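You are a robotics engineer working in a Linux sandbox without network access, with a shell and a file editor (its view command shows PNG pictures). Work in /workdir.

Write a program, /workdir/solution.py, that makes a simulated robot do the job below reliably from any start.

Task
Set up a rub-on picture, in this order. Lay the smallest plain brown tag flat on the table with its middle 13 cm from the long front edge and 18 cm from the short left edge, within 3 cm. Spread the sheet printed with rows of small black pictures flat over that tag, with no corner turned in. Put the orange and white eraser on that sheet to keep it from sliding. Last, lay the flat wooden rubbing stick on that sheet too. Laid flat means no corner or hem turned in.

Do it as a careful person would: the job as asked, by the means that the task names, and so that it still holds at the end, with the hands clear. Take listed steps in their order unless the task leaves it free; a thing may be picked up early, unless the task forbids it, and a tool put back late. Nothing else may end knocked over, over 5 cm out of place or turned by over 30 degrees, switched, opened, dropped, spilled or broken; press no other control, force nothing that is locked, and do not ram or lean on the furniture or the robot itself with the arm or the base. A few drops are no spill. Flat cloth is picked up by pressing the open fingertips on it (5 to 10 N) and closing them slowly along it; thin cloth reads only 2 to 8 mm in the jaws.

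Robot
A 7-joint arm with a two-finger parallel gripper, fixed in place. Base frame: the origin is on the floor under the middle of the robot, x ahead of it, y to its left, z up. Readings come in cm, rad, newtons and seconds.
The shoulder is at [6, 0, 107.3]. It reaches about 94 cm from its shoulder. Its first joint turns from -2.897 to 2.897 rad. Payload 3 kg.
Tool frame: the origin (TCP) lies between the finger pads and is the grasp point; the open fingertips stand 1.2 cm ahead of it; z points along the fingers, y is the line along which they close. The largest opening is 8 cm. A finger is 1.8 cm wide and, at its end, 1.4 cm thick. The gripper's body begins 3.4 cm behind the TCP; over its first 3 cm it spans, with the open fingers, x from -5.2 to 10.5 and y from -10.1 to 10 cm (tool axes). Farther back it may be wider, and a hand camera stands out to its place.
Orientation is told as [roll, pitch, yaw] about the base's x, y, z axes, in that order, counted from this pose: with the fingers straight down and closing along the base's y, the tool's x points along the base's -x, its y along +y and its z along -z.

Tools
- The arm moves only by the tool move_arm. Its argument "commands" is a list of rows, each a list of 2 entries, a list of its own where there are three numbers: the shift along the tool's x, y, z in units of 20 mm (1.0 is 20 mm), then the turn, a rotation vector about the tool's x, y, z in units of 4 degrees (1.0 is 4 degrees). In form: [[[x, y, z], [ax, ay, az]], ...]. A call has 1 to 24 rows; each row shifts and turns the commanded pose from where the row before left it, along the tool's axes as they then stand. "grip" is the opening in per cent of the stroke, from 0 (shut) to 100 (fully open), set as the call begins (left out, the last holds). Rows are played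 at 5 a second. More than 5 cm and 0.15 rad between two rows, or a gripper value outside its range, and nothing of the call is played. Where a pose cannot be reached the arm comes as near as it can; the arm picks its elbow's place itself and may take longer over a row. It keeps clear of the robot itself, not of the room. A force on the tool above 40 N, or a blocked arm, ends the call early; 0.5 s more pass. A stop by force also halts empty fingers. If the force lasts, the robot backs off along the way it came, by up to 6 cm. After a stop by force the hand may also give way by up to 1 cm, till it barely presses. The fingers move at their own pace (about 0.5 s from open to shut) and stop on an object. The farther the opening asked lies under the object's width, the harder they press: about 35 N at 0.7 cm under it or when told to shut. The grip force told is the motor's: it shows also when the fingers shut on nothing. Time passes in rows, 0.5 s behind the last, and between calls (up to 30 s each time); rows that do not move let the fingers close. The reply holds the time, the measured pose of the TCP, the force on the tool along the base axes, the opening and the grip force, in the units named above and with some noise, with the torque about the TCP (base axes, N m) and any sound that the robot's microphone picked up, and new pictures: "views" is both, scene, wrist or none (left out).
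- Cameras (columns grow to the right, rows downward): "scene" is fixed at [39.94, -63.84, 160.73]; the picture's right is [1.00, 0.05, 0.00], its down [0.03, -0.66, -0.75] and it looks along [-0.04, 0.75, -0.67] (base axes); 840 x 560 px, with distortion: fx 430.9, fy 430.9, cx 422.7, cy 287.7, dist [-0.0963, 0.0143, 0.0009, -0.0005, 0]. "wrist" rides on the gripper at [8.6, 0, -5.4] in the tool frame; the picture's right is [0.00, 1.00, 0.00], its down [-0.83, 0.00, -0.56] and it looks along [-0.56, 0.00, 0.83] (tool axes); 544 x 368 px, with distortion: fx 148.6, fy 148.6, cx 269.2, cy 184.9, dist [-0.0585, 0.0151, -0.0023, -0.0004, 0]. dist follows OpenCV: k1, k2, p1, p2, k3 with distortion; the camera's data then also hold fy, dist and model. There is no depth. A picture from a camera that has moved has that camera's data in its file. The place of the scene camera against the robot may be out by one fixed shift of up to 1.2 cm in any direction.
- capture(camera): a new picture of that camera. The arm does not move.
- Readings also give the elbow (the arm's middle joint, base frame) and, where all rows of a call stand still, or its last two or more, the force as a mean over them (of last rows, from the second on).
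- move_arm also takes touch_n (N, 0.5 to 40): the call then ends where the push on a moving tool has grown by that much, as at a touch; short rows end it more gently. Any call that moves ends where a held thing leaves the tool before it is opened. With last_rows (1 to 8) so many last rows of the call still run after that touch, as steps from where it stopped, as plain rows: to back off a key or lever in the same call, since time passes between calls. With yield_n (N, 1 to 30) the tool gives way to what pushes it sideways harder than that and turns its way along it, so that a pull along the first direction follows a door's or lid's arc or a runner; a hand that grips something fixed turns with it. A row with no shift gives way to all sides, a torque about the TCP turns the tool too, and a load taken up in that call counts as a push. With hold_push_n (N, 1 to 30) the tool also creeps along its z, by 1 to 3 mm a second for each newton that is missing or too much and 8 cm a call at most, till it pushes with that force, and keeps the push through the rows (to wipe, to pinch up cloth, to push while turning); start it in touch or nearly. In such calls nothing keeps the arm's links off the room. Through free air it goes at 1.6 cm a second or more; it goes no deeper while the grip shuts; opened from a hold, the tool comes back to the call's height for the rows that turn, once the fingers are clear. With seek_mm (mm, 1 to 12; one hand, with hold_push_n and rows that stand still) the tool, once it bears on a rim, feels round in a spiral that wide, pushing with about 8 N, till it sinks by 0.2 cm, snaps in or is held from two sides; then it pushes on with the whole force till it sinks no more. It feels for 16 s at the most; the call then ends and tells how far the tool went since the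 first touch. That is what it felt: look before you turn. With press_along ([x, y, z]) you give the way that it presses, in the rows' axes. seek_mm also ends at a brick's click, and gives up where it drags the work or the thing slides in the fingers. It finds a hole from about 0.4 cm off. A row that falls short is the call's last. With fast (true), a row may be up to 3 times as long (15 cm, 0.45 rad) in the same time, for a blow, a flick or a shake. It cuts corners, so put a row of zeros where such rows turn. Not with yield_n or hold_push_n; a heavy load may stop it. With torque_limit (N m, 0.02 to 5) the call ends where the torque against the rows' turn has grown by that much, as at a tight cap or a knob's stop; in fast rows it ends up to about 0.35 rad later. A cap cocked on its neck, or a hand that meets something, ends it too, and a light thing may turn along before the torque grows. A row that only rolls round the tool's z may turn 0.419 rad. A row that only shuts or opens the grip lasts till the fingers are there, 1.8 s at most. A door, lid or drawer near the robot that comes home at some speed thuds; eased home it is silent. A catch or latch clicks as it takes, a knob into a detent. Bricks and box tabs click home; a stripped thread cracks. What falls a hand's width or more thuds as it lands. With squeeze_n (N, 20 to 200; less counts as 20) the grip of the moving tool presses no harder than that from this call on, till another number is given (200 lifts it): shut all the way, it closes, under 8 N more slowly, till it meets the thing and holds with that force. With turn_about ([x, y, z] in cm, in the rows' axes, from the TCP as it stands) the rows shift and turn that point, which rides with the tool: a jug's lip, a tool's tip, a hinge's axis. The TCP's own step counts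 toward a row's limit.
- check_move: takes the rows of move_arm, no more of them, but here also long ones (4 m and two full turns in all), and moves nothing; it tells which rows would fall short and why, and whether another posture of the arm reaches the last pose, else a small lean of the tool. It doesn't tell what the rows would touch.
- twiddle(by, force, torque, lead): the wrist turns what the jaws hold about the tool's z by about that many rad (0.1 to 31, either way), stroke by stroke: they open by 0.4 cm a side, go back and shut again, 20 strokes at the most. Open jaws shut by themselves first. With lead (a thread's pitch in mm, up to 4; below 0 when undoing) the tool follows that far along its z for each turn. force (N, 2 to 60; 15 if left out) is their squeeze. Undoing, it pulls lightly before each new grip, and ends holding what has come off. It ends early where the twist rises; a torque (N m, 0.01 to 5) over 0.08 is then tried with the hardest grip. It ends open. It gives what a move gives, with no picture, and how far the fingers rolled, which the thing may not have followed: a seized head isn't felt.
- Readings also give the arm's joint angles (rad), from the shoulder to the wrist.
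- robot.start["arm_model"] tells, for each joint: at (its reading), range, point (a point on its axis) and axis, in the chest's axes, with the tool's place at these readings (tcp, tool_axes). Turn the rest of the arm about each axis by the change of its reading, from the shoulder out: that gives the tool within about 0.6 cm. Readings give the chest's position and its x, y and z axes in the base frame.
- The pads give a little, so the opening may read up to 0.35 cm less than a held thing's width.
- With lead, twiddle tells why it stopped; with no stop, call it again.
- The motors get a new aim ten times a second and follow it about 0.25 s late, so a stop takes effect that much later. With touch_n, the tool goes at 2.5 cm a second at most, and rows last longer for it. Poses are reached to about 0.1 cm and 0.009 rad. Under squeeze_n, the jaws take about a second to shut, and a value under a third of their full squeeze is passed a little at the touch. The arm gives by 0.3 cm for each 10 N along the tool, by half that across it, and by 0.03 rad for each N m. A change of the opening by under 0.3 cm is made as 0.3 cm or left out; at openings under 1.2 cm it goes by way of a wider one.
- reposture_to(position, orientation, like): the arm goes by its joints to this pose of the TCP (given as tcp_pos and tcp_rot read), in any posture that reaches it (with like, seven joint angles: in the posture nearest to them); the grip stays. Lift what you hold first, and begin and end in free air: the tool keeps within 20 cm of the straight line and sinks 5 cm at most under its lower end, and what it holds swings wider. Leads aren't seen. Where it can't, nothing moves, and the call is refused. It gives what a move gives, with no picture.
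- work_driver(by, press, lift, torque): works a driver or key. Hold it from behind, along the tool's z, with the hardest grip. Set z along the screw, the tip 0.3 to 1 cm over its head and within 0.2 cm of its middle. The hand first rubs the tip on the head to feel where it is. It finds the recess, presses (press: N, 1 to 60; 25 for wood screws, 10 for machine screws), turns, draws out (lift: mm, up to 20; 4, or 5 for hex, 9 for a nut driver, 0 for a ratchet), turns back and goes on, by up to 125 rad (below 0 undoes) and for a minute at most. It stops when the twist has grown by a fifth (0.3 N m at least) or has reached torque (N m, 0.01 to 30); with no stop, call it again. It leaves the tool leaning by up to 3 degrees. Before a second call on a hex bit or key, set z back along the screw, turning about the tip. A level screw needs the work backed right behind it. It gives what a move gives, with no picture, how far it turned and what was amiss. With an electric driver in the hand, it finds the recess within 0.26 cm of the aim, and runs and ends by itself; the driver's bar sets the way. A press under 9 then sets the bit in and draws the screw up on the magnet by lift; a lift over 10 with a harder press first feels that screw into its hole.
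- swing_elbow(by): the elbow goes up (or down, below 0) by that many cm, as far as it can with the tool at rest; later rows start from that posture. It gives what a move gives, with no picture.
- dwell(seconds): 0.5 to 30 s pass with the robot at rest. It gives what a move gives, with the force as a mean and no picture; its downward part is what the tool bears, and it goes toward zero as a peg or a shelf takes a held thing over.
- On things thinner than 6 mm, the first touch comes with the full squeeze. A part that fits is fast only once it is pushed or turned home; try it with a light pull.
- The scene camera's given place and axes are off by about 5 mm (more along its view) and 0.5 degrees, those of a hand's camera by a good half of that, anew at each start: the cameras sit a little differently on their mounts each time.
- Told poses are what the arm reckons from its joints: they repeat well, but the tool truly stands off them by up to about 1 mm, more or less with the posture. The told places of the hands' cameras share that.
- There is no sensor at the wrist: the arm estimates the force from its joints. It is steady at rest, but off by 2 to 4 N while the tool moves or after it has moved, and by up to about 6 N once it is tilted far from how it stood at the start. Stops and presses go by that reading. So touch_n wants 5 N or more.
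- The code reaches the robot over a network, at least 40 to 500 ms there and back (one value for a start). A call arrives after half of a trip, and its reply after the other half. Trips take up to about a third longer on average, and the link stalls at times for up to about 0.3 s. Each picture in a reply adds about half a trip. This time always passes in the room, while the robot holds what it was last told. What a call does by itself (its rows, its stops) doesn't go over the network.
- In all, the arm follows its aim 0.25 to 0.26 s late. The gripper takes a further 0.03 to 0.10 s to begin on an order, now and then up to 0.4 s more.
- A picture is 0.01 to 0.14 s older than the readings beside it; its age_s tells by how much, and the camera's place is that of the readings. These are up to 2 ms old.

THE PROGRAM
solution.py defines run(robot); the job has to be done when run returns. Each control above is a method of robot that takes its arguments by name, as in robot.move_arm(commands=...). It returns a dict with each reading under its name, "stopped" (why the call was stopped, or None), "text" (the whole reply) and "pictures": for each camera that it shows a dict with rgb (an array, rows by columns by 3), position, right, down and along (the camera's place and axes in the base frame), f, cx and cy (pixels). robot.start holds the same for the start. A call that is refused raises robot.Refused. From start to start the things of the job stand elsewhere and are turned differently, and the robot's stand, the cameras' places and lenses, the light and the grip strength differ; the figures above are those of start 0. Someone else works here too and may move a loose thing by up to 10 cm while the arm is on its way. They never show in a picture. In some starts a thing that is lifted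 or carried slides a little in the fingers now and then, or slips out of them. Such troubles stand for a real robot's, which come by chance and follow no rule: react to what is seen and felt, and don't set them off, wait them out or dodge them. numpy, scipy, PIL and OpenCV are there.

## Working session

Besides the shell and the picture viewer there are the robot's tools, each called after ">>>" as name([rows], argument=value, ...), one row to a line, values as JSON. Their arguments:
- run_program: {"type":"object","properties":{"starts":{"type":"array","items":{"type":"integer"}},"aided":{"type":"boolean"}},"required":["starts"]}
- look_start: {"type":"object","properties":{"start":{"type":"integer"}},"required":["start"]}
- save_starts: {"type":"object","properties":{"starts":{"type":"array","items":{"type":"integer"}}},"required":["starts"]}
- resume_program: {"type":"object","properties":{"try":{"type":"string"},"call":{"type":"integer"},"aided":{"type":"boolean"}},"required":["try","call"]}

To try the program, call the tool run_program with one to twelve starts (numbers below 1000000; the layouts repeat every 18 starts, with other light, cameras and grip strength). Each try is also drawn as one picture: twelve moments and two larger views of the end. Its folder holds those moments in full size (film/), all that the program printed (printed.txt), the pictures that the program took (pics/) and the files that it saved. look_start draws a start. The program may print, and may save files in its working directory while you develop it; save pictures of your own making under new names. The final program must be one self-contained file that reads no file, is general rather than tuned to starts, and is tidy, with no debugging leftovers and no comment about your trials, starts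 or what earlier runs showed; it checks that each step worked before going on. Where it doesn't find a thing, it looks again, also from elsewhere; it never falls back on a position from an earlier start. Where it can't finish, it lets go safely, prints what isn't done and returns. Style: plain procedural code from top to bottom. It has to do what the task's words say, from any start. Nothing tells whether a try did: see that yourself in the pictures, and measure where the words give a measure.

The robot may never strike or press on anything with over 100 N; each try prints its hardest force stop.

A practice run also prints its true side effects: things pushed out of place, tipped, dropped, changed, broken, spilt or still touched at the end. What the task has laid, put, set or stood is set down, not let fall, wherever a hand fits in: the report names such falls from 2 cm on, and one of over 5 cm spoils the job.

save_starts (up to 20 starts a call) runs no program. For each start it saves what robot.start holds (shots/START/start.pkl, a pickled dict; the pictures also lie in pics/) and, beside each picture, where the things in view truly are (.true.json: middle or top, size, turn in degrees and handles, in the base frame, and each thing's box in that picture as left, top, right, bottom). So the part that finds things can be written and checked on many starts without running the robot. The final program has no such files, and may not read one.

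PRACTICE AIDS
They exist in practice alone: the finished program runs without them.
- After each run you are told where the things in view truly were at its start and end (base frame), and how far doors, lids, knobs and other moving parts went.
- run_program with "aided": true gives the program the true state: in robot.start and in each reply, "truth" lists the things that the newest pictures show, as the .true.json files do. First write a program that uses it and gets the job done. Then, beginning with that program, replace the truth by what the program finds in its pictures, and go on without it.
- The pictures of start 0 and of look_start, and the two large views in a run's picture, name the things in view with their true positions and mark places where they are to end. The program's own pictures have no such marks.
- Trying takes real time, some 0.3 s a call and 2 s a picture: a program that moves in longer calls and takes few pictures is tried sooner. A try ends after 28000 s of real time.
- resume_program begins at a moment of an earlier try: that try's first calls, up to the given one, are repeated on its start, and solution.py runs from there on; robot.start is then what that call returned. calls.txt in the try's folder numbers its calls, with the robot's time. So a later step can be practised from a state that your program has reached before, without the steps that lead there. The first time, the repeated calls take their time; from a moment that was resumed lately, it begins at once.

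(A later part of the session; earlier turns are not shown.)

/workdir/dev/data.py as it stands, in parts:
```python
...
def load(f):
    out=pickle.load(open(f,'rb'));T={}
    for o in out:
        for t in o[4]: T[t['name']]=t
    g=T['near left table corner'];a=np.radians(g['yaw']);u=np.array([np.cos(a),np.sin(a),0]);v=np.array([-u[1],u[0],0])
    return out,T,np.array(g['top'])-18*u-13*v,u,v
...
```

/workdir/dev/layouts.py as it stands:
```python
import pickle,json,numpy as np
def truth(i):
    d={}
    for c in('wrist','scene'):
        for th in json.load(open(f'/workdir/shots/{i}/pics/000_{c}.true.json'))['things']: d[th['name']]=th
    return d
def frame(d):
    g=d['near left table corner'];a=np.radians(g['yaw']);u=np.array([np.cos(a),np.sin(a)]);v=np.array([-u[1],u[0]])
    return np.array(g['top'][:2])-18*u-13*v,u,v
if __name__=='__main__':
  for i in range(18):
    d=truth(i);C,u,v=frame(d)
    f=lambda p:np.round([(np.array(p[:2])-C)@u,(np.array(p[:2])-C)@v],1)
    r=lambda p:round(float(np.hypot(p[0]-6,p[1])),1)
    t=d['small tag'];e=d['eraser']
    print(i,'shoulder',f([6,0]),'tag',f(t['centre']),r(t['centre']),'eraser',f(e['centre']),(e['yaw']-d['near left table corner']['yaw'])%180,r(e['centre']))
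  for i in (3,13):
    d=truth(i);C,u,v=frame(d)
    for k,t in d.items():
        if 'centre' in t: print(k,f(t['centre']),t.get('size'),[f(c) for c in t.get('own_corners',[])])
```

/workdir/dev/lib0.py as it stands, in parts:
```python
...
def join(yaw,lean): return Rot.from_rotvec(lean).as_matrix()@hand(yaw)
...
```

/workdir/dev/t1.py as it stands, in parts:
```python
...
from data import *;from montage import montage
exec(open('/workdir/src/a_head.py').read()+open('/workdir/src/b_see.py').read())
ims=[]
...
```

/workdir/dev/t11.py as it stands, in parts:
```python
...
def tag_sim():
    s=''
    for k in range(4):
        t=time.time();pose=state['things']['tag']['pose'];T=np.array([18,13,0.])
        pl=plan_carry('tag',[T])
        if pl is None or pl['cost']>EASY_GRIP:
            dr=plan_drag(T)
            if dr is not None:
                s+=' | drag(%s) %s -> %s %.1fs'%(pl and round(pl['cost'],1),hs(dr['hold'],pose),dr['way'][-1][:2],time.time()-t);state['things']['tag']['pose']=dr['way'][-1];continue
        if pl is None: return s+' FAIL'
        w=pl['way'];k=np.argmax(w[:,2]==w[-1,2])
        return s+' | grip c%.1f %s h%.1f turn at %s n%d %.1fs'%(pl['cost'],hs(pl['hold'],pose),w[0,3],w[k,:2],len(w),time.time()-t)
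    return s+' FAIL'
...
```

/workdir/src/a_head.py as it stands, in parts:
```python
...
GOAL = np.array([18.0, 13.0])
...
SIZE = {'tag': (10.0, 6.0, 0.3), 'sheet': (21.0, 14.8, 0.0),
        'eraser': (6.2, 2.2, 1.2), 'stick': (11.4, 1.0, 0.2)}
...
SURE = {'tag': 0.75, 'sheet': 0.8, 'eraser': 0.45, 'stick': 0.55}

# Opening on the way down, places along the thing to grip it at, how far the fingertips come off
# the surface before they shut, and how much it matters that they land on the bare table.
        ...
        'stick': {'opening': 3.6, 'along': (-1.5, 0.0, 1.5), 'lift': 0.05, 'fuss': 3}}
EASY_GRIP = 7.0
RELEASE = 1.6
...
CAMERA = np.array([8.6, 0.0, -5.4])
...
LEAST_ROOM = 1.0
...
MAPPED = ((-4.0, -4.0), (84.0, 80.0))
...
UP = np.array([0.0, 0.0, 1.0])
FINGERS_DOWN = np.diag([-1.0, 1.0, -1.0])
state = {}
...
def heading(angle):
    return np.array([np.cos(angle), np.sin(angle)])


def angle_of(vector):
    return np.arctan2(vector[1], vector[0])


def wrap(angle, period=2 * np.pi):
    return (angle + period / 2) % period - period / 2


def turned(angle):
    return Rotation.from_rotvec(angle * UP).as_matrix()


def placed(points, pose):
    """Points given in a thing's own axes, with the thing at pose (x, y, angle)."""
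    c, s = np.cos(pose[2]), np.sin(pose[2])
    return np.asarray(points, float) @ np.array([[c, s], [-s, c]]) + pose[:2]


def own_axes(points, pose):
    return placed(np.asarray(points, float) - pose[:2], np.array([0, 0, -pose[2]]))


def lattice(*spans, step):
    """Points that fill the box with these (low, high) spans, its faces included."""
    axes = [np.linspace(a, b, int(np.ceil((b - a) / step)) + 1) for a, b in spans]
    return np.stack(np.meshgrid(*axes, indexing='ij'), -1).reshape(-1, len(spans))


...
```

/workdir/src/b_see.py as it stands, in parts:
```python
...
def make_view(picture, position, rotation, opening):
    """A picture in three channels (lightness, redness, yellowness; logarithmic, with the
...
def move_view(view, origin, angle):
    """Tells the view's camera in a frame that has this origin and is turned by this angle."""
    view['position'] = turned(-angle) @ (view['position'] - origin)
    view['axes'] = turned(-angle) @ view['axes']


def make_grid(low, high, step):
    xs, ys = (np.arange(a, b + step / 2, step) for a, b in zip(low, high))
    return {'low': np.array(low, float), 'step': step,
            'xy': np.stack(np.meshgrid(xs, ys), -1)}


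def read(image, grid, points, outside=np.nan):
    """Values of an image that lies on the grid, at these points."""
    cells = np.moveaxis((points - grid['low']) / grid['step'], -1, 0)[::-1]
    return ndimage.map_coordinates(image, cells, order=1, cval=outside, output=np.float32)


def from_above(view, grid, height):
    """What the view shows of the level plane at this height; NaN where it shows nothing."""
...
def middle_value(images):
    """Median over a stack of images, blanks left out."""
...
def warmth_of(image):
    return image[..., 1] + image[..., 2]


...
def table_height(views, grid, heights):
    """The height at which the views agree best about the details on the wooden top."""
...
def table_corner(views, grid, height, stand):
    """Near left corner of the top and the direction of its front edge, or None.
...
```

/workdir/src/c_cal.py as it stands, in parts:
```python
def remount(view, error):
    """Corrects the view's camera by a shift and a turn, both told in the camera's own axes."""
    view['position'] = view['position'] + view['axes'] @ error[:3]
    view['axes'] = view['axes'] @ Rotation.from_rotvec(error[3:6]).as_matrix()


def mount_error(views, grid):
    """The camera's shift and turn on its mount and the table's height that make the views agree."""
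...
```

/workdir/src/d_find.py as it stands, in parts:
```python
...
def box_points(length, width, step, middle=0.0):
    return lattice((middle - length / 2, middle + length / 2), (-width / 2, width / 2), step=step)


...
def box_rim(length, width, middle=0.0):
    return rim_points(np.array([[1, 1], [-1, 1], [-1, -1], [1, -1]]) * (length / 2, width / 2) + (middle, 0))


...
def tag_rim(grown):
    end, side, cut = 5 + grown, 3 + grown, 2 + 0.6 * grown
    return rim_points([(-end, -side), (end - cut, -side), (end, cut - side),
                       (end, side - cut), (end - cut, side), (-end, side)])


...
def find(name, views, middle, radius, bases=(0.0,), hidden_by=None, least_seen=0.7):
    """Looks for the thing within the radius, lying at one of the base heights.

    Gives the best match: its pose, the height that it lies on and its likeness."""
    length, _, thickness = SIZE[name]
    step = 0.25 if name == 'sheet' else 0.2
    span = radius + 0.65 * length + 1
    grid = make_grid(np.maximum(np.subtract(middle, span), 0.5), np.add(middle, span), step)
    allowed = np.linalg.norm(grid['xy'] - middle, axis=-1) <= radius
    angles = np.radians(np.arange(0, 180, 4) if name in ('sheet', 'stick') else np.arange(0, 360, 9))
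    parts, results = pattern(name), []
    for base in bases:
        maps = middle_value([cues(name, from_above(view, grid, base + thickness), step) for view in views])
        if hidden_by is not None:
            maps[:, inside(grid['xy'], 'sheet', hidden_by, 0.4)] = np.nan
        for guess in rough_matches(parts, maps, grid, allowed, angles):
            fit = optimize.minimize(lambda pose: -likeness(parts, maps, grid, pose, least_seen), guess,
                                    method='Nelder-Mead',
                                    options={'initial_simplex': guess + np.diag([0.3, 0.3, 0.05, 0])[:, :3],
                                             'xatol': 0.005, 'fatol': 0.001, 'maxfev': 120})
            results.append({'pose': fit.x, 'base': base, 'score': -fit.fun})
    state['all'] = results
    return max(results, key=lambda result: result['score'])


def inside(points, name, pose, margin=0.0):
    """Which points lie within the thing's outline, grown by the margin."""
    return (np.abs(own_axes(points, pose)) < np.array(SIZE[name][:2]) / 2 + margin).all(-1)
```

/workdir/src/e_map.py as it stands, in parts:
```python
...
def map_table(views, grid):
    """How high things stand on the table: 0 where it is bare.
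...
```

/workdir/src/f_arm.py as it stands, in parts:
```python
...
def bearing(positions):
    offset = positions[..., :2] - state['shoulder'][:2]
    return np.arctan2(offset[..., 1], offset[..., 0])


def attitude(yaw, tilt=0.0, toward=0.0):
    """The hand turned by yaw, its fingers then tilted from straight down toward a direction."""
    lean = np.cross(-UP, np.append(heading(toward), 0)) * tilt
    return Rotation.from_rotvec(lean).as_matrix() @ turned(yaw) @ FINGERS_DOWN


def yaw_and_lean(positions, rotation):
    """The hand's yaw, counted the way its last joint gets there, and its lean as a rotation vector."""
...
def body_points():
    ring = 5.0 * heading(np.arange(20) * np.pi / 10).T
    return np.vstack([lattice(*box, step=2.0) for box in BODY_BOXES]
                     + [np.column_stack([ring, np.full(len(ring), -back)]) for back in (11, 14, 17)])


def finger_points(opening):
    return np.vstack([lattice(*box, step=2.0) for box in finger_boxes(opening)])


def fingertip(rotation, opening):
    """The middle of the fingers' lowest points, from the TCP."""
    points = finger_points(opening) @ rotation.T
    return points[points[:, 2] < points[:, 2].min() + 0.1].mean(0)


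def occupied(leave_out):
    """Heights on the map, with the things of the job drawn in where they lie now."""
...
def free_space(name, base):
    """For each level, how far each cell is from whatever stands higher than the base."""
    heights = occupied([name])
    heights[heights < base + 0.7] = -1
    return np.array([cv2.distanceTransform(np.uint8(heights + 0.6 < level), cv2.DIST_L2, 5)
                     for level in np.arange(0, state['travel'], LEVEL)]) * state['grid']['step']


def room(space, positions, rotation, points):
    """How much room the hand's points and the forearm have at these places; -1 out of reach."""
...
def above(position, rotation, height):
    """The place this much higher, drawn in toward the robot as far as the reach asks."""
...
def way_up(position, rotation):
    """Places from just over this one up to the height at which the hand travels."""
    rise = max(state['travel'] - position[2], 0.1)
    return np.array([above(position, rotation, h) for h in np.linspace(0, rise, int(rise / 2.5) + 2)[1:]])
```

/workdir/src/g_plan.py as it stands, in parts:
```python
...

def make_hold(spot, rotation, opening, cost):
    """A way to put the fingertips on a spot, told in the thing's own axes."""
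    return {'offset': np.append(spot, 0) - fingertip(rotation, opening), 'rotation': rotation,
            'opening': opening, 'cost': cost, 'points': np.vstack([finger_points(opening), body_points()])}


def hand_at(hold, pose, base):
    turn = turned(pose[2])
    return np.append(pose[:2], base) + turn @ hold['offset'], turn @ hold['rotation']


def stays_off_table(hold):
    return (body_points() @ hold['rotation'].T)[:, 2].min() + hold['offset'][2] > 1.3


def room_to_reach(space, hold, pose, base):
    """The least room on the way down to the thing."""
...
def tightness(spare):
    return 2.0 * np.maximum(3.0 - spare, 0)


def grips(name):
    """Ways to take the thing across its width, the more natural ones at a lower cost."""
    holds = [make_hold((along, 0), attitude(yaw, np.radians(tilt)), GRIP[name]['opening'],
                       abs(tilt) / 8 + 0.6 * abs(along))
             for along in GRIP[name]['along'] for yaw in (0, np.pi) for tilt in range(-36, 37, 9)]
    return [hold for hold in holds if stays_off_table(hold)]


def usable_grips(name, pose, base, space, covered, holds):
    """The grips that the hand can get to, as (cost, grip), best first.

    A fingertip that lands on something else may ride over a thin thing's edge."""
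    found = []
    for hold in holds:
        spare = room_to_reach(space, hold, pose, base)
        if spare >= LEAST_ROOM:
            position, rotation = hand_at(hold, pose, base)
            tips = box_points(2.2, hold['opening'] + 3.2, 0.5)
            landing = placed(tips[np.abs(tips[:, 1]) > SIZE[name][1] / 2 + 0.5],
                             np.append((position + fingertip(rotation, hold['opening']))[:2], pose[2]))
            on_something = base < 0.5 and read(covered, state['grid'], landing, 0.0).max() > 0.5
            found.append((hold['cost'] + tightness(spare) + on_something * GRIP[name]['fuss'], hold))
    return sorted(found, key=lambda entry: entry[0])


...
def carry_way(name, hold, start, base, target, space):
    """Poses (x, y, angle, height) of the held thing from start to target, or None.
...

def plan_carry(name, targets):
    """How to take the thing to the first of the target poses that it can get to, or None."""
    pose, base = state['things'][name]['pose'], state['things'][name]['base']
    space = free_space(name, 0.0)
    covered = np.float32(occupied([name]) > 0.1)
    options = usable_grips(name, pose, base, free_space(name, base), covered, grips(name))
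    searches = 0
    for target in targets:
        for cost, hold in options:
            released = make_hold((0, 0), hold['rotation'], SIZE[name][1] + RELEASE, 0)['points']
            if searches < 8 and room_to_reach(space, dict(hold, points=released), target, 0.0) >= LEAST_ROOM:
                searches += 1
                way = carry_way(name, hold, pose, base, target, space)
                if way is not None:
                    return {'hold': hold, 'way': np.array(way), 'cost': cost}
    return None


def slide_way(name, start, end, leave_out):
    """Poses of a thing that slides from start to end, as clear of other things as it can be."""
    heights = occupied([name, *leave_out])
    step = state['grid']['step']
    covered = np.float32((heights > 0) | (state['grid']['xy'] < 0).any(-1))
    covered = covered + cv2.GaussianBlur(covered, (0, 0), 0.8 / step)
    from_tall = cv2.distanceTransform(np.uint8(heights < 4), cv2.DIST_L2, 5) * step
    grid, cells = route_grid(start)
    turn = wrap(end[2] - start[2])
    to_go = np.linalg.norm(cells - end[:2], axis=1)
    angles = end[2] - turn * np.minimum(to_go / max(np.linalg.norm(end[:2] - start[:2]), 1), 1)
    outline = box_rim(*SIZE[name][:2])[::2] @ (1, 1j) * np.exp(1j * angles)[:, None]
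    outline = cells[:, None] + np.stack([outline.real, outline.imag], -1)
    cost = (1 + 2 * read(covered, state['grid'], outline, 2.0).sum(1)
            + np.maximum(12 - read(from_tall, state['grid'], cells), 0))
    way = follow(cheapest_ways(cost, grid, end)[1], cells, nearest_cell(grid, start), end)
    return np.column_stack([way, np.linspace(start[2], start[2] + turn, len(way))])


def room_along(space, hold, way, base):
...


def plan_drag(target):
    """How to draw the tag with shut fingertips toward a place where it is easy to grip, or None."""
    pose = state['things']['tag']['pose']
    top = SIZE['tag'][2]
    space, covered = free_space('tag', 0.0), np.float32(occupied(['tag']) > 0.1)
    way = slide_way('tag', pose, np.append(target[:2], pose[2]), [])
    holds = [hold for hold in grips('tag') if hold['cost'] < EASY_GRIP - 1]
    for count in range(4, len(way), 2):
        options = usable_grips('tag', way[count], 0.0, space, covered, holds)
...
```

```bash
cd /workdir; python - <<'E'
s=open('src/a_head.py').read()
a=s.index("# Opening on the way");b=s.index("EASY_GRIP")
s=s[:a]+'''# Opening on the way down, places along the thing to grip it at, skews (degrees) that the closing
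# fingers straighten, how far the fingertips come off the surface before they shut, and how much
# it matters that they land on the bare table.
GRIP = {'tag': {'opening': 8.0, 'along': (-3.5, -2.0, -0.3, 1.5), 'skews': (0,), 'lift': 0.1, 'fuss': 10},
        'eraser': {'opening': 4.4, 'along': (-1.2, 0.0, 1.2), 'skews': (0, -15, 15, -30, 30), 'lift': 0.3, 'fuss': 1},
        'stick': {'opening': 3.6, 'along': (-1.5, 0.0, 1.5), 'skews': (0,), 'lift': 0.05, 'fuss': 3}}
'''+s[b:]
open('src/a_head.py','w').write(s)

s=open('src/g_plan.py').read()
s=s.replace('''def make_hold(spot, rotation, opening, cost):
    """A way to put the fingertips on a spot, told in the thing's own axes."""
    return {'offset': np.append(spot, 0) - fingertip(rotation, opening), 'rotation': rotation,
            'opening': opening, 'cost': cost, 'points': np.vstack([finger_points(opening), body_points()])}


def hand_at(hold, pose, base):
    turn = turned(pose[2])
    return np.append(pose[:2], base) + turn @ hold['offset'], turn @ hold['rotation']
''','''def make_hold(spot, rotation, opening, cost=0.0, skew=0.0):
    """A way to put the fingertips on a spot, told in the thing's own axes."""
    return {'offset': np.append(spot, 0) - fingertip(rotation, opening), 'rotation': rotation, 'skew': skew,
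            'opening': opening, 'cost': cost, 'points': np.vstack([finger_points(opening), body_points()])}


def hand_at(hold, pose, base):
    position = np.append(pose[:2], base) + turned(pose[2]) @ hold['offset']
    return position, turned(pose[2] + hold['skew']) @ hold['rotation']
''')
s=s.replace('''    holds = [make_hold((along, 0), attitude(yaw, np.radians(tilt)), GRIP[name]['opening'],
                       abs(tilt) / 8 + 0.6 * abs(along))
             for along in GRIP[name]['along'] for yaw in (0, np.pi) for tilt in range(-36, 37, 9)]
''','''    holds = [make_hold((along, 0), attitude(yaw, np.radians(tilt)), GRIP[name]['opening'] + abs(skew) / 30,
                       abs(tilt) / 8 + abs(skew) / 10 + 0.6 * abs(along), np.radians(skew))
             for along in GRIP[name]['along'] for skew in GRIP[name]['skews']
             for yaw in (0, np.pi) for tilt in range(-36, 37, 9)]
''')
s=s.replace('''np.append((position + fingertip(rotation, hold['opening']))[:2], pose[2]))''','''np.append((position + fingertip(rotation, hold['opening']))[:2], pose[2] + hold['skew']))''')
a=s.index("def plan_carry(");b=s.index("def slide_way(")
s=s[:a]+'''def plan_carry(name, targets):
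    """How to take the thing to the first of the target poses that it can get to, or None."""
    pose, base = state['things'][name]['pose'], state['things'][name]['base']
    space = free_space(name, 0.0)
    covered = np.float32(occupied([name]) > 0.1)
    options = usable_grips(name, pose, base, free_space(name, base), covered, grips(name))
    released = np.vstack([finger_points(SIZE[name][1] + RELEASE), body_points()])
    searches = 0
    for cost, hold in options:
        held = dict(hold, skew=0.0, points=released)
        for target in targets:
            if searches < 8 and room_to_reach(space, held, target, 0.0) >= LEAST_ROOM:
                searches += 1
                way = carry_way(name, held, pose + (0, 0, hold['skew']), base, target, space)
                if way is not None:
                    return {'hold': hold, 'held': held, 'way': np.array(way), 'cost': cost}
    return None


'''+s[b:]
a=s.index("def plan_drag(")
s=s[:a]+'''def plan_drag(name):
    """How to draw the thing with shut fingertips toward a place where it is easy to grip, or None."""
    pose, base = state['things'][name]['pose'], state['things'][name]['base']
    length, width, thickness = SIZE[name]
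    if base > 0.5 or np.linalg.norm(pose[:2] - GOAL) < 5:
        return None
    space, covered = free_space(name, 0.0), np.float32(occupied([name]) > 0.1)
    way = slide_way(name, pose, np.append(GOAL, pose[2]), [])
    holds = [hold for hold in grips(name) if hold['cost'] < EASY_GRIP - 1]
    for count in range(4, len(way), 2):
        options = usable_grips(name, way[count], 0.0, space, covered, holds)
        if options and options[0][0] < EASY_GRIP - 1:
            way = way[:count + 2]
            break
    shifts = np.column_stack([way[:, :2] - pose[:2], np.zeros(len(way))])
    aside = max(width / 2 - 1.6, 0)
    spots = lattice((1.6 - length / 2, length / 2 - 3), (-aside, aside), step=1.8)
    best, most = None, -np.inf
    for tilt in range(0, 43, 7):
        for yaw in np.radians(np.arange(0, 360, 15)):
            middle = make_hold((0, 0), attitude(yaw, np.radians(tilt), bearing(pose) - pose[2]), 0.0, tilt / 10)
            for spot in spots if stays_off_table(middle) else []:
                hold = dict(middle, offset=middle['offset'] + np.append(spot, 0))
                position, rotation = hand_at(hold, pose, thickness)
                spare = room(space, position + shifts, rotation, hold['points'])
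                count = int(np.argmax(np.append(spare, -1) < LEAST_ROOM))
                if count < 3:
                    continue
                worth = count - hold['cost'] - 0.3 * np.linalg.norm(spot) - tightness(spare[:count].min())
                if worth > most and all(room_to_reach(space, hold, way[k], thickness) >= LEAST_ROOM
                                        for k in (0, count - 1)):
                    best, most = {'hold': hold, 'way': way[:count]}, worth
    return best


def plan_sheet_slide(target, presses, opening=8.0):
    """The first of the presses (spot, yaw) with which the hand can slide the sheet to the target."""
    things = state['things']
    start = things['sheet']['pose']
    if np.linalg.norm(target[:2] - start[:2]) > 7:
        way = slide_way('sheet', start, target, ['tag'])
    else:
        way = np.linspace(start, np.append(target[:2], start[2] + wrap(target[2] - start[2])), 8)
    space = free_space('sheet', 0.0)
    tips = finger_points(opening)
    for spot, yaw in presses:
        for flip in (0, np.pi):
            hold = make_hold(spot, attitude(yaw + flip), opening)
            under = (tips[tips[:, 2] > 1] @ hold['rotation'].T)[:, :2] + spot
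            if (not any(inside(placed(under, pose), 'tag', things['tag']['pose'], 0.3).any() for pose in way)
                    and room_along(space, hold, way, 0.0).min() >= LEAST_ROOM
                    and min(room_to_reach(space, hold, way[k], 0.0) for k in (0, -1)) >= LEAST_ROOM):
                return {'hold': hold, 'way': way}
    return None


def sheet_poses(tag):
    """The sheet's pose in line before the tag's tip and its pose over the tag.

    Its own y axis points toward the tag."""
    before = SIZE['tag'][0] / 2 + SIZE['sheet'][1] / 2 + 1.5
    return (np.append(placed((before, 0), tag), tag[2] + np.pi / 2), np.append(tag[:2], tag[2] + np.pi / 2))


def tag_target():
    """The tag on its spot, square to the table, with its tip toward the sheet."""
    toward = angle_of(state['things']['sheet']['pose'][:2] - GOAL)
    return np.append(GOAL, np.pi / 2 if toward > np.pi / 4 else 0.0)


def sheet_lane(points, margin):
    """Which points the sheet passes over on its way onto the tag."""
    start = state['things']['sheet']['pose']
    in_line, over = sheet_poses(tag_target())
    turn = wrap(in_line[2] - start[2], np.pi)
    poses = np.vstack([np.linspace(start, np.append(in_line[:2], start[2] + turn), 12), np.linspace(in_line, over, 4)])
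    return np.any([inside(points, 'sheet', pose, margin) for pose in poses], axis=0)


def parking_poses(name):
    """Bare places out of the sheet's way, the nearest first."""
    grid, pose = state['grid'], state['things'][name]['pose']
    taken = (occupied([name]) > 0) | sheet_lane(grid['xy'], 1.5) | (grid['xy'] < 1).any(-1)
    spare = cv2.distanceTransform(np.uint8(~taken), cv2.DIST_L2, 5) * grid['step']
    spots = grid['xy'][::5, ::5][spare[::5, ::5] > SIZE[name][0] / 2 + 0.8]
    detour = np.linalg.norm(spots - pose[:2], axis=1) + np.linalg.norm(spots - GOAL, axis=1)
    return [np.append(spot, angle) for spot in spots[np.argsort(detour)[:40]] for angle in across(pose[2], 0.0)]


def across(angle, direction):
    """The two angles square to the direction, the one nearer to this angle first."""
    return sorted((direction + np.pi / 2, direction - np.pi / 2), key=lambda option: abs(wrap(option - angle)))

'''
open('src/g_plan.py','w').write(s)
E
cat > src/h_move.py <<'E'

# ---------------------------------------------------------------- moving

def note(reply):
    """Takes the hand's pose and opening from a reply, and its picture if it has one."""
    position = np.array(reply['tcp_pos'], float)
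    rotation = Rotation.from_euler('xyz', reply['tcp_rot']).as_matrix() @ FINGERS_DOWN
    back = turned(-state['angle'])
    state['position'], state['rotation'] = back @ (position - state['origin']), back @ rotation
    state['opening'], state['squeeze'] = reply['gripper_width'], reply['finger_force']
    if 'wrist' in (reply.get('pictures') or {}):
        state['view'] = make_view(reply['pictures']['wrist'], position, rotation, state['opening'])
        remount(state['view'], state['mount'])
        move_view(state['view'], state['origin'], state['angle'])
    debug_reply(reply)  # DBG
    return reply


def rest(robot, rows=1, **options):
    return note(robot.move_arm(commands=[[[0, 0, 0], [0, 0, 0]]] * rows, **options))


def take_view(robot):
    rest(robot, views='wrist')
    return state['view']


def in_steps(poses, step, turn=0.1):
    """The way from the hand's pose through these, cut into even steps that are no longer than given."""
    poses = [(state['position'], state['rotation']), *poses]
    knots = np.array([[*position, *np.append(*yaw_and_lean(position, rotation))] for position, rotation in poses])
    parts = np.diff(knots, axis=0)
    effort = np.maximum(np.linalg.norm(parts[:, :3], axis=1) / step, np.linalg.norm(parts[:, 3:], axis=1) / turn)
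    done = np.append(0, np.cumsum(effort + 1e-9))
    marks = np.linspace(0, done[-1], int(done[-1]) + 2)[1:]
    steps = np.column_stack([np.interp(marks, done, column) for column in knots.T])
    return [(row[:3], Rotation.from_rotvec(row[4:]).as_matrix() @ attitude(row[3])) for row in steps]


def move(robot, poses, step=3.0, **options):
    """Takes the hand through the poses. Gives True if a touch that was asked for ended the move."""
    steps = in_steps(poses, step)
    pressing = 'hold_push_n' in options
    for first in range(0, len(steps), 24):
        rows, (position, rotation) = [], (state['position'], state['rotation'])
        for next_position, next_rotation in steps[first:first + 24]:
            shift = (next_position - position) * (1, 1, not pressing)
            turn = Rotation.from_matrix(rotation.T @ next_rotation).as_rotvec()
            rows.append([(rotation.T @ shift / 2).tolist(), (np.degrees(turn) / 4).tolist()])
            position, rotation = next_position, next_rotation
        reply = note(robot.move_arm(commands=rows, **options))
        if reply['stopped'] and 'touch_n' in options:
            return True
        if reply['stopped']:
            raise RuntimeError('a move was stopped: ' + reply['stopped'])
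        if np.linalg.norm((state['position'] - position) * (1, 1, not pressing)) > 1.2:
            raise RuntimeError('the arm fell short of a pose')
    return False


def rise(robot):
    if state['position'][2] < state['travel'] - 1:
        move(robot, [(point, state['rotation']) for point in way_up(state['position'], state['rotation'])])


def fly(robot, position, rotation):
    """Goes to a pose high over the table, in a posture with the elbow up."""
    rise(robot)
    turn = turned(state['angle'])
    direction, yaw = bearing(position), yaw_and_lean(position, rotation)[0]
    like = [wrap(direction + state['angle']), 0.2, 0.0, 1.8, 0.0, 1.0, direction - yaw]
    try:
        note(robot.reposture_to(position=(turn @ position + state['origin']).tolist(),
                                orientation=Rotation.from_matrix(turn @ rotation @ FINGERS_DOWN).as_euler('xyz').tolist(),
                                like=[float(angle) for angle in like]))
    except robot.Refused:
        move(robot, [(position, rotation)])
    if np.linalg.norm(state['position'] - position) > 1.5:
        raise RuntimeError('the arm did not get to a pose over the table')


def touch_down(robot, position, rotation, clear=0.0):
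    """Lowers the hand till it touches, which is expected at this pose."""
    if state['position'][2] > position[2] + clear + 0.8:
        move(robot, [(position + (clear + 0.8) * UP, rotation)], step=1.0, touch_n=8)
    for force in (5, 7):
        touched = move(robot, [(position - 1.5 * UP, rotation)], step=0.4, touch_n=force)
        if not touched:
            raise RuntimeError('no touch where the surface should be')
        if state['position'][2] < position[2] + 0.7:
            return
    raise RuntimeError('the hand came down on something')


def percent(opening):
    return float(np.clip(opening / 8 * 100, 0, 100))


def let_go(robot):
    """Sets down whatever the hand holds, right where it is, and takes the hand up."""
    name = state['held']
    if name is not None and still_held():
        below = state['position'] * (1, 1, 0) + 0.5 * UP
        move(robot, [(below, state['rotation'])], step=0.4, touch_n=6)
        move(robot, [(state['position'] + 0.1 * UP, state['rotation'])])
    if name is not None:
        rest(robot, 3, grip=percent(SIZE[name][1] + RELEASE), squeeze_n=200)
        state['things'][name].update(pose=np.append(state['position'][:2], state['things'][name]['pose'][2]))
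        state['held'] = None
    rise(robot)


def still_held():
    width = SIZE[state['held']][1]
    return -0.45 < state['opening'] - width < 0.6 and state['squeeze'] > 5

E
cat > src/i_look.py <<'E'

# ---------------------------------------------------------------- looking

def view_from_above(robot, spot):
    """A picture with the camera looking straight down on the spot, or from as near as it gets."""
    direction = bearing(np.array(spot, float))
    rotation = attitude(direction + np.pi - 0.1, np.radians(30), direction)
    position = np.append(np.array(spot) - (rotation @ CAMERA)[:2], state['travel'])
    distance = np.linalg.norm(position[:2] - state['shoulder'][:2])
    position[:2] += heading(direction) * (np.clip(distance, 42, 82) - distance)
    fly(robot, position, rotation)
    rest(robot, grip=100, views='wrist')
    return state['view']


def change_frame(views, origin, angle):
    """Goes over to the frame that has this origin and angle in the present one."""
    for view in views:
        move_view(view, origin, angle)
    back = turned(-angle)
    state['shoulder'], state['position'] = back @ (state['shoulder'] - origin), back @ (state['position'] - origin)
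    state['rotation'] = back @ state['rotation']
    state['travel'] -= origin[2]
    state['origin'] = state['origin'] + turned(state['angle']) @ origin
    state['angle'] += angle


def find_table(robot):
    """Looks round from high up and goes over to the table's frame. Gives the views."""
    views, level = [state['view']], state['position'][2]
    stand = state['shoulder'][:2]
    for directions in ((80, 45, 10), (-25, 110, -60)):
        for direction in np.radians(directions):
            fly(robot, np.append(stand + 46 * heading(direction), level + 10), attitude(direction))
            views.append(take_view(robot))
        grid = make_grid(stand - 90, stand + 90, 0.8)
        height = table_height(views, grid, level - np.arange(10, 60, 2.0))
        height = table_height(views, grid, height + np.arange(-2, 2.1, 0.25))
        corner = table_corner(views, make_grid(stand - 90, stand + 90, 0.4), height, stand)
        if corner is not None:
            change_frame(views, np.append(corner[:2], height), corner[2])
            state['travel'] = 23.0
            return views
    raise RuntimeError("the table's corner was not found")


def sweep(robot):
    """Views from above of the whole part of the table that the arm reaches."""
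    spots = ((64, 20), (58, 44), (36, 44), (19, 54), (0, 44), (19, 32), (-2, 22), (20, 14), (44, 20))
    return [view_from_above(robot, spot) for spot in spots]


def search_table(name, views):
    """The thing anywhere in the swept part of the table, or None."""
    match = find(name, views, (36, 34), 46, bases=np.arange(0, 5.0) if name == 'stick' else (0.0,))
    debug_match(name, match)  # DBG
    return match if match['score'] > SURE[name] else None


def survey(robot):
    """Finds the table, the camera's true place on the hand, the things and what stands about."""
    first_views = find_table(robot)
    views = sweep(robot)
    for _ in range(2):
        error = mount_error(first_views + views, make_grid((1, 1), (76, 72), 0.2))
        for view in first_views + views:
            remount(view, error)
        state['mount'] += error[:6]
        change_frame(first_views + views, error[6] * UP, 0.0)
    state['travel'] = 23.0
    corner = table_corner(views, make_grid((-10, -10), (85, 70), 0.25), 0.0, state['shoulder'][:2])
    if corner is None or np.linalg.norm(corner[:2]) > 4:
        raise RuntimeError("the table's corner was not found again from above")
    change_frame(first_views + views, np.append(corner[:2], 0), corner[2])
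    for again in (False, True):
        if again and len(state['things']) < len(SIZE):
            views = sweep(robot)
        for name in SIZE:
            match = None if name in state['things'] else search_table(name, views)
            if match is not None:
                state['things'][name] = match
    missing = [name for name in SIZE if name not in state['things']]
    if missing:
        raise RuntimeError('not found: ' + ', '.join(missing))
    grid = make_grid(*MAPPED, 0.4)
    heights = map_table(first_views + views, grid)
    for name, thing in state['things'].items():
        heights[inside(grid['xy'], name, thing['pose'], 1.0) & (heights < 4)] = 0
    stick = state['things']['stick']
    support = np.linalg.norm(grid['xy'] - stick['pose'][:2], axis=-1) < SIZE['stick'][0] / 2 + 0.4
    heights[support] = np.maximum(heights[support], stick['base'])
    state.update(grid=grid, heights=heights, travel=max(23.0, heights.max() + 7))
    debug_survey()  # DBG


def share_in_view(name, view):
    thing = state['things'][name]
    spots = {'xy': placed(box_points(*SIZE[name][:2], 0.5), thing['pose'])[None]}
    return np.isfinite(from_above(view, spots, thing['base'] + SIZE[name][2])[..., 0]).mean()


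def share_under_sheet():
    tag, sheet = (state['things'][name]['pose'] for name in ('tag', 'sheet'))
    return inside(placed(box_points(*SIZE['tag'][:2], 0.5), tag), 'sheet', sheet).mean()


def update(name, views, radius=13.0):
    """Looks for the thing round the place where it is expected, and keeps its pose if it is there."""
    thing = state['things'][name]
    options = {'bases': (thing['base'],), 'least_seen': 0.5 if name == 'sheet' else 0.7}
    if name == 'stick' and len(views) > 1:
        options['bases'] = np.arange(0, 5.0)
    match = find(name, views, thing['pose'][:2], radius, **options)
    if name == 'tag' and share_under_sheet() > 0 and (match['score'] < SURE['tag'] or not tag_on_top(match['pose'], views)):
        match = find(name, views, thing['pose'][:2], 7.0, hidden_by=state['things']['sheet']['pose'], least_seen=0.25)
    debug_match(name, match)  # DBG
    if match['score'] < SURE[name]:
        return False
    if name in ('sheet', 'stick'):
        match['pose'][2] = thing['pose'][2] + wrap(match['pose'][2] - thing['pose'][2], np.pi)
    state['things'][name] = match
    return True


def tag_on_top(pose, views):
    """False if the sheet's pale face shows where it overlaps a tag at this pose."""
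    spots = placed(np.vstack([box_points(6.4, 4.0, 0.3, middle=-0.8), tag_rim(-0.4)]), pose)
    spots = spots[inside(spots, 'sheet', state['things']['sheet']['pose'], -0.2)]
    if len(spots) < 5:
        return True
    warmth = warmth_of(middle_value([from_above(view, {'xy': spots[None]}, SIZE['tag'][2]) for view in views]))
    return (warmth > -0.08).sum() > (warmth <= -0.08).sum()


def look(robot, name):
    """Sees from above where the thing is now, and the others that show in the same picture."""
    thing = state['things'][name]
    outward = heading(bearing(thing['pose']))
    sideways = np.array([-outward[1], outward[0]])
    views = [view_from_above(robot, thing['pose'][:2] - 4 * outward)]
    before = thing['pose']
    for other in ('sheet', 'tag', 'eraser', 'stick'):
        if other != name and share_in_view(other, views[0]) > 0.9 and not (other == 'stick' and state['things'][other]['base']):
            update(other, views)
    found = update(name, views)
    if name == 'sheet' and found:
        update('tag', views)
    if found and not (name == 'stick' and thing['base'] and np.linalg.norm(state['things'][name]['pose'][:2] - before[:2]) > 1):
        return
    if name == 'tag' and share_under_sheet() > 0.7:
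        return
    for side in (-1, 1):
        views.append(view_from_above(robot, before[:2] - 8 * outward + side * 12 * sideways))
        if update(name, views, 18.0) or update(name, views[-1:], 18.0):
            return
    match = search_table(name, sweep(robot))
    if match is None:
        raise RuntimeError('the %s is not to be seen' % name)
    state['things'][name] = match

E
cat > src/j_job.py <<'E'

# ---------------------------------------------------------------- handling

def come_over(robot, name, hold, top):
    """Brings the fingertips close over the thing, looking again on the way down.

    Gives the thing's pose as seen from close by. It must still lie where the plan has it."""
    planned = state['things'][name]['pose']
    position, rotation = hand_at(hold, planned, top)
    way = way_up(position, rotation)[::-1]
    fly(robot, way[0], rotation)
    grip = {'grip': percent(hold['opening']), 'squeeze_n': 200}
    for height in (8.0,) if name == 'sheet' else (8.0, 2.8):
        points = [point for point in way if position[2] + height + 1 < point[2] < state['position'][2] - 1]
        move(robot, [(point, rotation) for point in [*points, above(position, rotation, height)]], **grip)
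        seen = update(name, [take_view(robot)])
        pose = state['things'][name]['pose']
        if np.linalg.norm(pose[:2] - planned[:2]) > 1.5 or abs(wrap(pose[2] - planned[2])) > 0.4:
            raise RuntimeError('the %s has moved' % name)
        if not seen and height > 5:
            raise RuntimeError('the %s is not under the hand' % name)
    return pose


def carry(robot, name, plan):
    """Picks the thing up, carries it low along the planned way and sets it down."""
    thing, way = state['things'][name], plan['way']
    pose = come_over(robot, name, plan['hold'], thing['base'])
    position, rotation = hand_at(plan['hold'], pose, thing['base'])
    touch_down(robot, position, rotation, SIZE[name][2])
    move(robot, [(state['position'] + GRIP[name]['lift'] * UP, rotation)])
    state['held'] = name
    rest(robot, 6, grip=percent(SIZE[name][1] - 1.0), squeeze_n=20)
    if not still_held():
        raise RuntimeError('the fingers missed the %s' % name)
    move(robot, [(state['position'] + (way[0, 3] - thing['base']) * UP, rotation)], step=0.6)
    state['things'][name]['base'] = 0.0
    move(robot, [hand_at(plan['held'], step[:3], step[3]) for step in way[1:]], step=2.0)
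    if not still_held():
        raise RuntimeError('the %s slipped out' % name)
    position, rotation = hand_at(plan['held'], way[-1, :3], 0.3)
    touch_down(robot, position, rotation, 1.0)
    move(robot, [(state['position'] + 0.1 * UP, rotation)])
    rest(robot, 3, grip=percent(SIZE[name][1] + RELEASE), squeeze_n=200)
    state['held'] = None
    state['things'][name]['pose'] = way[-1, :3]
    rise(robot)


def slide(robot, name, hold, way, force, arch=False):
    """Presses the fingertips on the thing, which they are just over, and draws it along the way.

    With arch, the fingers first close a little, so that the sheet rises between them."""
    top = state['things'][name]['base'] + SIZE[name][2]
    position, rotation = hand_at(hold, way[0], top)
    touch_down(robot, position, rotation)
    press = {'hold_push_n': force, 'press_along': (rotation.T @ -UP).tolist()}
    rest(robot, 4, **press)
    if arch:
        rest(robot, 4, grip=91, **press)
    state['things'][name]['pose'] = way[-1]
    move(robot, [hand_at(hold, pose, top) for pose in way[1:]], step=0.5 if arch else 0.8, **press)
    move(robot, [(state['position'] + 2 * UP, state['rotation'])], step=1.0)
    rise(robot)


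def fetch(robot, name, targets):
    """One step toward having the thing at one of the targets: a carry, or else a drag nearer."""
    plan = plan_carry(name, targets)
    drag = plan_drag(name) if plan is None or (name == 'tag' and plan['cost'] > EASY_GRIP) else None
    debug_plan(name, plan, drag)  # DBG
    if drag is not None:
        pose = come_over(robot, name, drag['hold'], SIZE[name][2])
        fading = np.linspace(1, 0, len(drag['way']))[:, None]
        slide(robot, name, drag['hold'], drag['way'] + fading * np.append(pose[:2] - drag['way'][0, :2], 0), 5)
    elif plan is not None:
        carry(robot, name, plan)
    else:
        raise RuntimeError('there is no safe way to take the %s' % name)


def slide_sheet(robot, target_of, presses, arch=False):
    """Slides the sheet to the pose that target_of gives for the tag as it is seen from close by."""
    things = state['things']
    target = target_of(things['tag']['pose'])
    things['sheet']['pose'][2] = target[2] + wrap(things['sheet']['pose'][2] - target[2], np.pi)
    plan = plan_sheet_slide(target, presses)
    if plan is None:
        raise RuntimeError('there is no safe way to slide the sheet')
    start = come_over(robot, 'sheet', plan['hold'], 0.0)
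    if arch and not update('tag', [state['view']], 3.0):
        raise RuntimeError('the tag is not to be seen before the sheet')
    corrections = [pose - plan['way'][k] for k, pose in ((0, start), (-1, target_of(things['tag']['pose'])))]
    for correction in corrections:
        correction[2] = wrap(correction[2])
    slide(robot, 'sheet', plan['hold'], plan['way'] + np.linspace(*corrections, len(plan['way'])), 6, arch)


# ---------------------------------------------------------------- the job

def outline(name):
    return placed(box_rim(*SIZE[name][:2]), state['things'][name]['pose'])


def tag_laid(within=2.0):
    return np.linalg.norm(state['things']['tag']['pose'][:2] - GOAL) < within


def sheet_spread():
    tag, sheet = (state['things'][name]['pose'] for name in ('tag', 'sheet'))
    return (np.linalg.norm(sheet[:2] - tag[:2]) < 1.5 and share_under_sheet() == 1
            and state['tag_covered'])


def on_sheet(name):
    things = state['things']
    return (inside(outline(name), 'sheet', things['sheet']['pose'], -1.0).all()
            and not (name == 'stick' and inside(outline(name), 'eraser', things['eraser']['pose'], 0.2).any()))


def clear_way(robot, blocks):
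    """Moves the eraser or the stick aside if it is in the way. Gives True if it was."""
    for name in ('stick', 'eraser'):
        if blocks(outline(name)).any():
            look(robot, name)
            if blocks(outline(name)).any():
                fetch(robot, name, parking_poses(name))
                look(robot, name)
            return True
    return False


def tag_step(robot):
    """Gives True once the tag lies on its spot with its tip toward the sheet; else goes a step on."""
    look(robot, 'tag')
    pose, target = state['things']['tag']['pose'], tag_target()
    if tag_laid(1.2) and abs(wrap(pose[2] - target[2])) < 0.2:
        return True
    if clear_way(robot, lambda points: inside(points, 'tag', target, 3.0)):
        return False
    sheet = state['things']['sheet']['pose']
    if share_under_sheet() > 0 and not tag_on_top(pose, [state['view']]) or inside(outline('sheet'), 'tag', target, 0.7).any():
        aside = sheet_poses(target)[0] + np.append(heading(target[2]) * 2, 0)
        slide_sheet(robot, lambda tag: aside, CLEAR_PRESSES)
        look(robot, 'sheet')
        return False
    halfway = np.append(GOAL, pose[2] + wrap(target[2] - pose[2]) / 2)
    fetch(robot, 'tag', [target, halfway])
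    return False


def sheet_step(robot):
    """Gives True once the sheet is over the tag or the tag needs laying again; else goes a step on.

    The stiff sheet would keep a crease from a pinch. So it is lined up with the tag, its edge is
    arched to get it onto the tag's tip, and from there it is slid on."""
    look(robot, 'sheet')
    tag, sheet = (state['things'][name]['pose'] for name in ('tag', 'sheet'))
    ahead, aside = own_axes(sheet[:2], tag)
    meeting = SIZE['tag'][0] / 2 + SIZE['sheet'][1] / 2
    overlap = meeting - ahead
    square = abs(aside) < 1.5 and abs(wrap(sheet[2] - tag[2] - np.pi / 2, np.pi)) < 0.15
    state['tag_covered'] = share_under_sheet() > 0 and not tag_on_top(tag, [state['view']])
    debug_sheet(overlap, aside, square)  # DBG
    if sheet_spread() or not tag_laid():
        return True
    if clear_way(robot, lambda points: sheet_lane(points, 1.2)):
        return False

    def overlapping(length):
        return lambda pose: np.append(placed((meeting - length, 0), pose), pose[2] + np.pi / 2)

    if state['tag_covered'] and overlap > 4.5:
        slide_sheet(robot, overlapping(meeting), CLEAR_PRESSES[::-1])
    elif state['tag_covered'] and overlap > 0.7:
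        slide_sheet(robot, overlapping(6.0), CLEAR_PRESSES[1:])
    elif square and -3 < overlap <= 0.7:
        slide_sheet(robot, overlapping(1.6), ARCH_PRESS, arch=True)
    else:
        slide_sheet(robot, overlapping(-1.5), CLEAR_PRESSES)
    return False


def weight_step(robot, name):
    """Gives True once the thing lies on the sheet; else goes a step on."""
    look(robot, name)
    if on_sheet(name) or not sheet_spread():
        return True
    sheet, angle = state['things']['sheet']['pose'], state['things'][name]['pose'][2]
    offsets = (-2.6, -3.6, 2.6, 3.6) if name == 'eraser' else (3.3, 4.3, 5.3, -3.3, -4.3, -5.3)
    fetch(robot, name, [np.append(placed((0, offset), sheet), option)
                        for offset in offsets for option in across(angle, sheet[2] + np.pi / 2)])
    return False


def repeat(robot, step, *arguments):
    """Repeats a step till it tells that it is through. After a mishap it lets go and looks anew."""
    mishaps = []
    for _ in range(12):
        try:
            if step(robot, *arguments):
                return
        except RuntimeError as mishap:
            debug_mishap(mishap)  # DBG
            mishaps.append(str(mishap))
            if len(mishaps) > 6:
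                break
            let_go(robot)
    raise RuntimeError(mishaps[-1] if mishaps else 'the steps made no headway')


def left_to_do():
    if 'heights' not in state:
        return ['all of the job']
    checks = {'the tag on its spot': tag_laid(), 'the sheet over the tag': sheet_spread(),
              'the eraser on the sheet': on_sheet('eraser'), 'the stick on the sheet': on_sheet('stick')}
    return [part for part, done in checks.items() if not done]


def run(robot):
    shoulder = np.array(robot.start['chest position'], float) + robot.start['arm_model']['point'][0]
    state.clear()
    state.update(origin=np.zeros(3), angle=0.0, mount=np.zeros(6), shoulder=shoulder, things={},
                 held=None, tag_covered=False, travel=robot.start['tcp_pos'][2])
    note(robot.start)
    try:
        survey(robot)
        for _ in range(4):
            if not (tag_laid() and state['tag_covered']):
                repeat(robot, tag_step)
            repeat(robot, sheet_step)
            for name in ('eraser', 'stick'):
                if tag_laid() and sheet_spread():
                    repeat(robot, weight_step, name)
            if not left_to_do():
                break
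    except (RuntimeError, robot.Refused) as trouble:
        print('Stopped:', trouble)
        let_go(robot)
    undone = left_to_do()
    print('Not done: ' + '; '.join(undone) if undone else 'Done.')
E
python - <<'E'
import pickle
s=pickle.load(open('/workdir/shots/0/start.pkl','rb'));print(s.keys());print(s['arm_model']);print(s['chest position'])
E
```

```text
dict_keys(['stopped', 'text', 'time', 'tcp_pos', 'tcp_rot', 'force', 'wrist_torque', 'gripper_width', 'finger_force', 'joint angles', 'elbow', 'chest position', 'chest axes', 'pictures', 'arm_model'])
{'at': [1.14197, -0.61645, 0.46094, 2.28813, 0.26302, 1.42349, 1.48702], 'range': [[-2.86234, 2.86234], [-1.72788, 1.72788], [-2.86234, 2.86234], [0.10472, 3.03687], [-2.86234, 2.86234], [-0.57596, 3.12414], [-3.64774, 2.07694]], 'point': [[6.0, 0.0, 0.0], [6.0, 0.0, 0.0], [-1.6, -16.61, 25.78], [-2.43, -9.6, 30.06], [-1.31, 29.59, 32.32], [-1.31, 29.59, 32.32], [-0.58, 38.37, 21.63]], 'axis': [[0.0, 0.0, 1.0], [-0.9094, 0.4159, 0.0], [-0.2404, -0.5257, 0.816], [-0.9655, 0.0424, -0.2571], [0.0823, 0.9858, -0.1462], [-0.9965, 0.0832, 0.0001], [-0.0001, 0.0006, -1.0]], 'slides': [False, False, False, False, False, False, False], 'tcp': [-0.58, 38.37, 11.63], 'tool_axes': [[-1.0, -0.0004, 0.0001], [-0.0004, 1.0, 0.0006], [-0.0001, 0.0006, -1.0]]}
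[0.02, 0.0, 107.31]
```

```bash
cd /workdir; cat > src/z_debug.py <<'E'

def debug_truth(name):
    t = state.get('truth', {}).get({'tag': 'small tag', 'eraser': 'eraser', 'stick': 'wooden rubbing stick', 'sheet': 'rub-on transfer sheet'}[name])
    if t is None:
        return None
    f = lambda p: turned(-state['angle']) @ (np.array(p) - state['origin'])
    if name == 'sheet':
        oc = np.array([f(c) for c in t['own_corners']])
        return np.append(oc.mean(0)[:2], angle_of(oc[3] - oc[0] + oc[2] - oc[1]))
    return np.append(f(t['centre'])[:2], np.radians(t['yaw'] + (90 if name == 'tag' else 0)) - state['angle'])


def debug_pose(p):
    return 'none' if p is None else '(%.1f %.1f %.0f)' % (p[0], p[1], np.degrees(wrap(p[2])))


def debug_reply(reply):
    import sys
    state['calls'] = state.get('calls', 0) + 1
    if state['calls'] > 420:
        raise SystemExit('call budget')
    if reply.get('truth'):
        state.setdefault('truth', {}).update({t['name']: t for t in reply['truth']})
    yaw, lean = yaw_and_lean(state['position'], state['rotation'])
    who = '<'.join(sys._getframe(k).f_code.co_name for k in (2, 3))
    debug_log('  #%d %s t%.1f p%s yaw%.0f tilt%.0f F%s w%.2f/%.0f q1 %.2f q7 %.2f %s %s' % (
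        state['calls'] - 1, who, reply['time'], np.round(state['position'], 2).tolist(), np.degrees(yaw), np.degrees(np.linalg.norm(lean)),
        reply['force'], reply['gripper_width'], reply['finger_force'], reply['joint angles'][0], reply['joint angles'][6], (reply['stopped'] or '')[:90],
        'OUT OF REACH' if 'out of reach' in reply['text'] else ''))


def debug_log(text):
    with open('log.txt', 'a') as f:
        f.write(text + '\n')


def debug_match(name, match):
    debug_log('    see %s %s b%.0f s%.2f truth %s' % (name, debug_pose(match['pose']), match['base'], match['score'], debug_pose(debug_truth(name))))


def debug_survey():
    debug_log('SURVEY origin %s angle %.2f mount %s %s tallest %.1f' % (np.round(state['origin'], 2), np.degrees(state['angle']), np.round(state['mount'][:3], 2), np.round(np.degrees(state['mount'][3:]), 2), state['heights'].max()))
    np.save('heights.npy', state['heights'].astype(np.float16))


def debug_plan(name, plan, drag):
    debug_log('PLAN %s carry %s drag %s' % (name, plan and 'c%.1f off%s skew%.0f h%.1f to %s' % (plan['cost'], np.round(plan['hold']['offset'], 1), np.degrees(plan['hold']['skew']), plan['way'][0, 3], debug_pose(plan['way'][-1])), drag and debug_pose(drag['way'][-1])))


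def debug_sheet(overlap, aside, square):
    debug_log('SHEET overlap %.2f aside %.2f square %s covered %s' % (overlap, aside, square, state['tag_covered']))


def debug_mishap(mishap):
    debug_log('MISHAP %s' % mishap)
    print('mishap:', mishap)
E
cat > dev/build.py <<'E'
import glob,sys
final=len(sys.argv)>1 and sys.argv[1]=='final'
s=''.join(open(f).read() for f in sorted(glob.glob('/workdir/src/[a-z]_*.py')) if not(final and 'z_debug' in f))
if final: s=''.join(l for l in s.splitlines(True) if '# DBG' not in l)
open('/workdir/solution.py','w').write(s.rstrip()+'\n');compile(s,'s','exec');print(len(s.splitlines()),'lines')
E
sed -i "s/    state\['all'\] = results/    state['all'] = results  # DBG/" src/d_find.py
sed -i 's/dr=plan_drag(T)/dr=plan_drag("tag")/' dev/t11.py
python dev/build.py; python dev/t11.py 2>&1 | grep -A1 -E '^(8|16|4) |FAIL'
```

```text
1385 lines
4 [15.2 43.8]  | drag(None) off [-2.1 -1.5] yaw 180 tilt 7 -> [14.2 30.8] 1.0s | grip c1.6 off [-2.  0.] yaw 270 tilt 0 h1.4 turn at [18.2 24.8] n21 0.6s
      eraser c1.0 off [ 0. -0.] yaw 176 tilt 0 1.4 [31.1 28.5] 19
--
8 [14.6 29.7]  | grip c1.2 off [-2.  0.] yaw 270 tilt 0 h1.4 turn at [17.6 23.7] n20 0.6s
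      eraser c6.7 off [-0.5  0. ] yaw 238 tilt 18 1.4 [45.2 52.7] 44
--
16 [14.6 56. ]  | drag(None) off [-2.7 -2.5] yaw 300 tilt 35 -> [14.6 51. ] 0.8s | grip c6.6 off [-1.7  0. ] yaw 270 tilt 27 h1.4 turn at [17.6 21. ] n45 0.6s
      eraser c0.0 off [0. 0.] yaw 120 tilt 0 1.4 [28.2 23.3] 14
```

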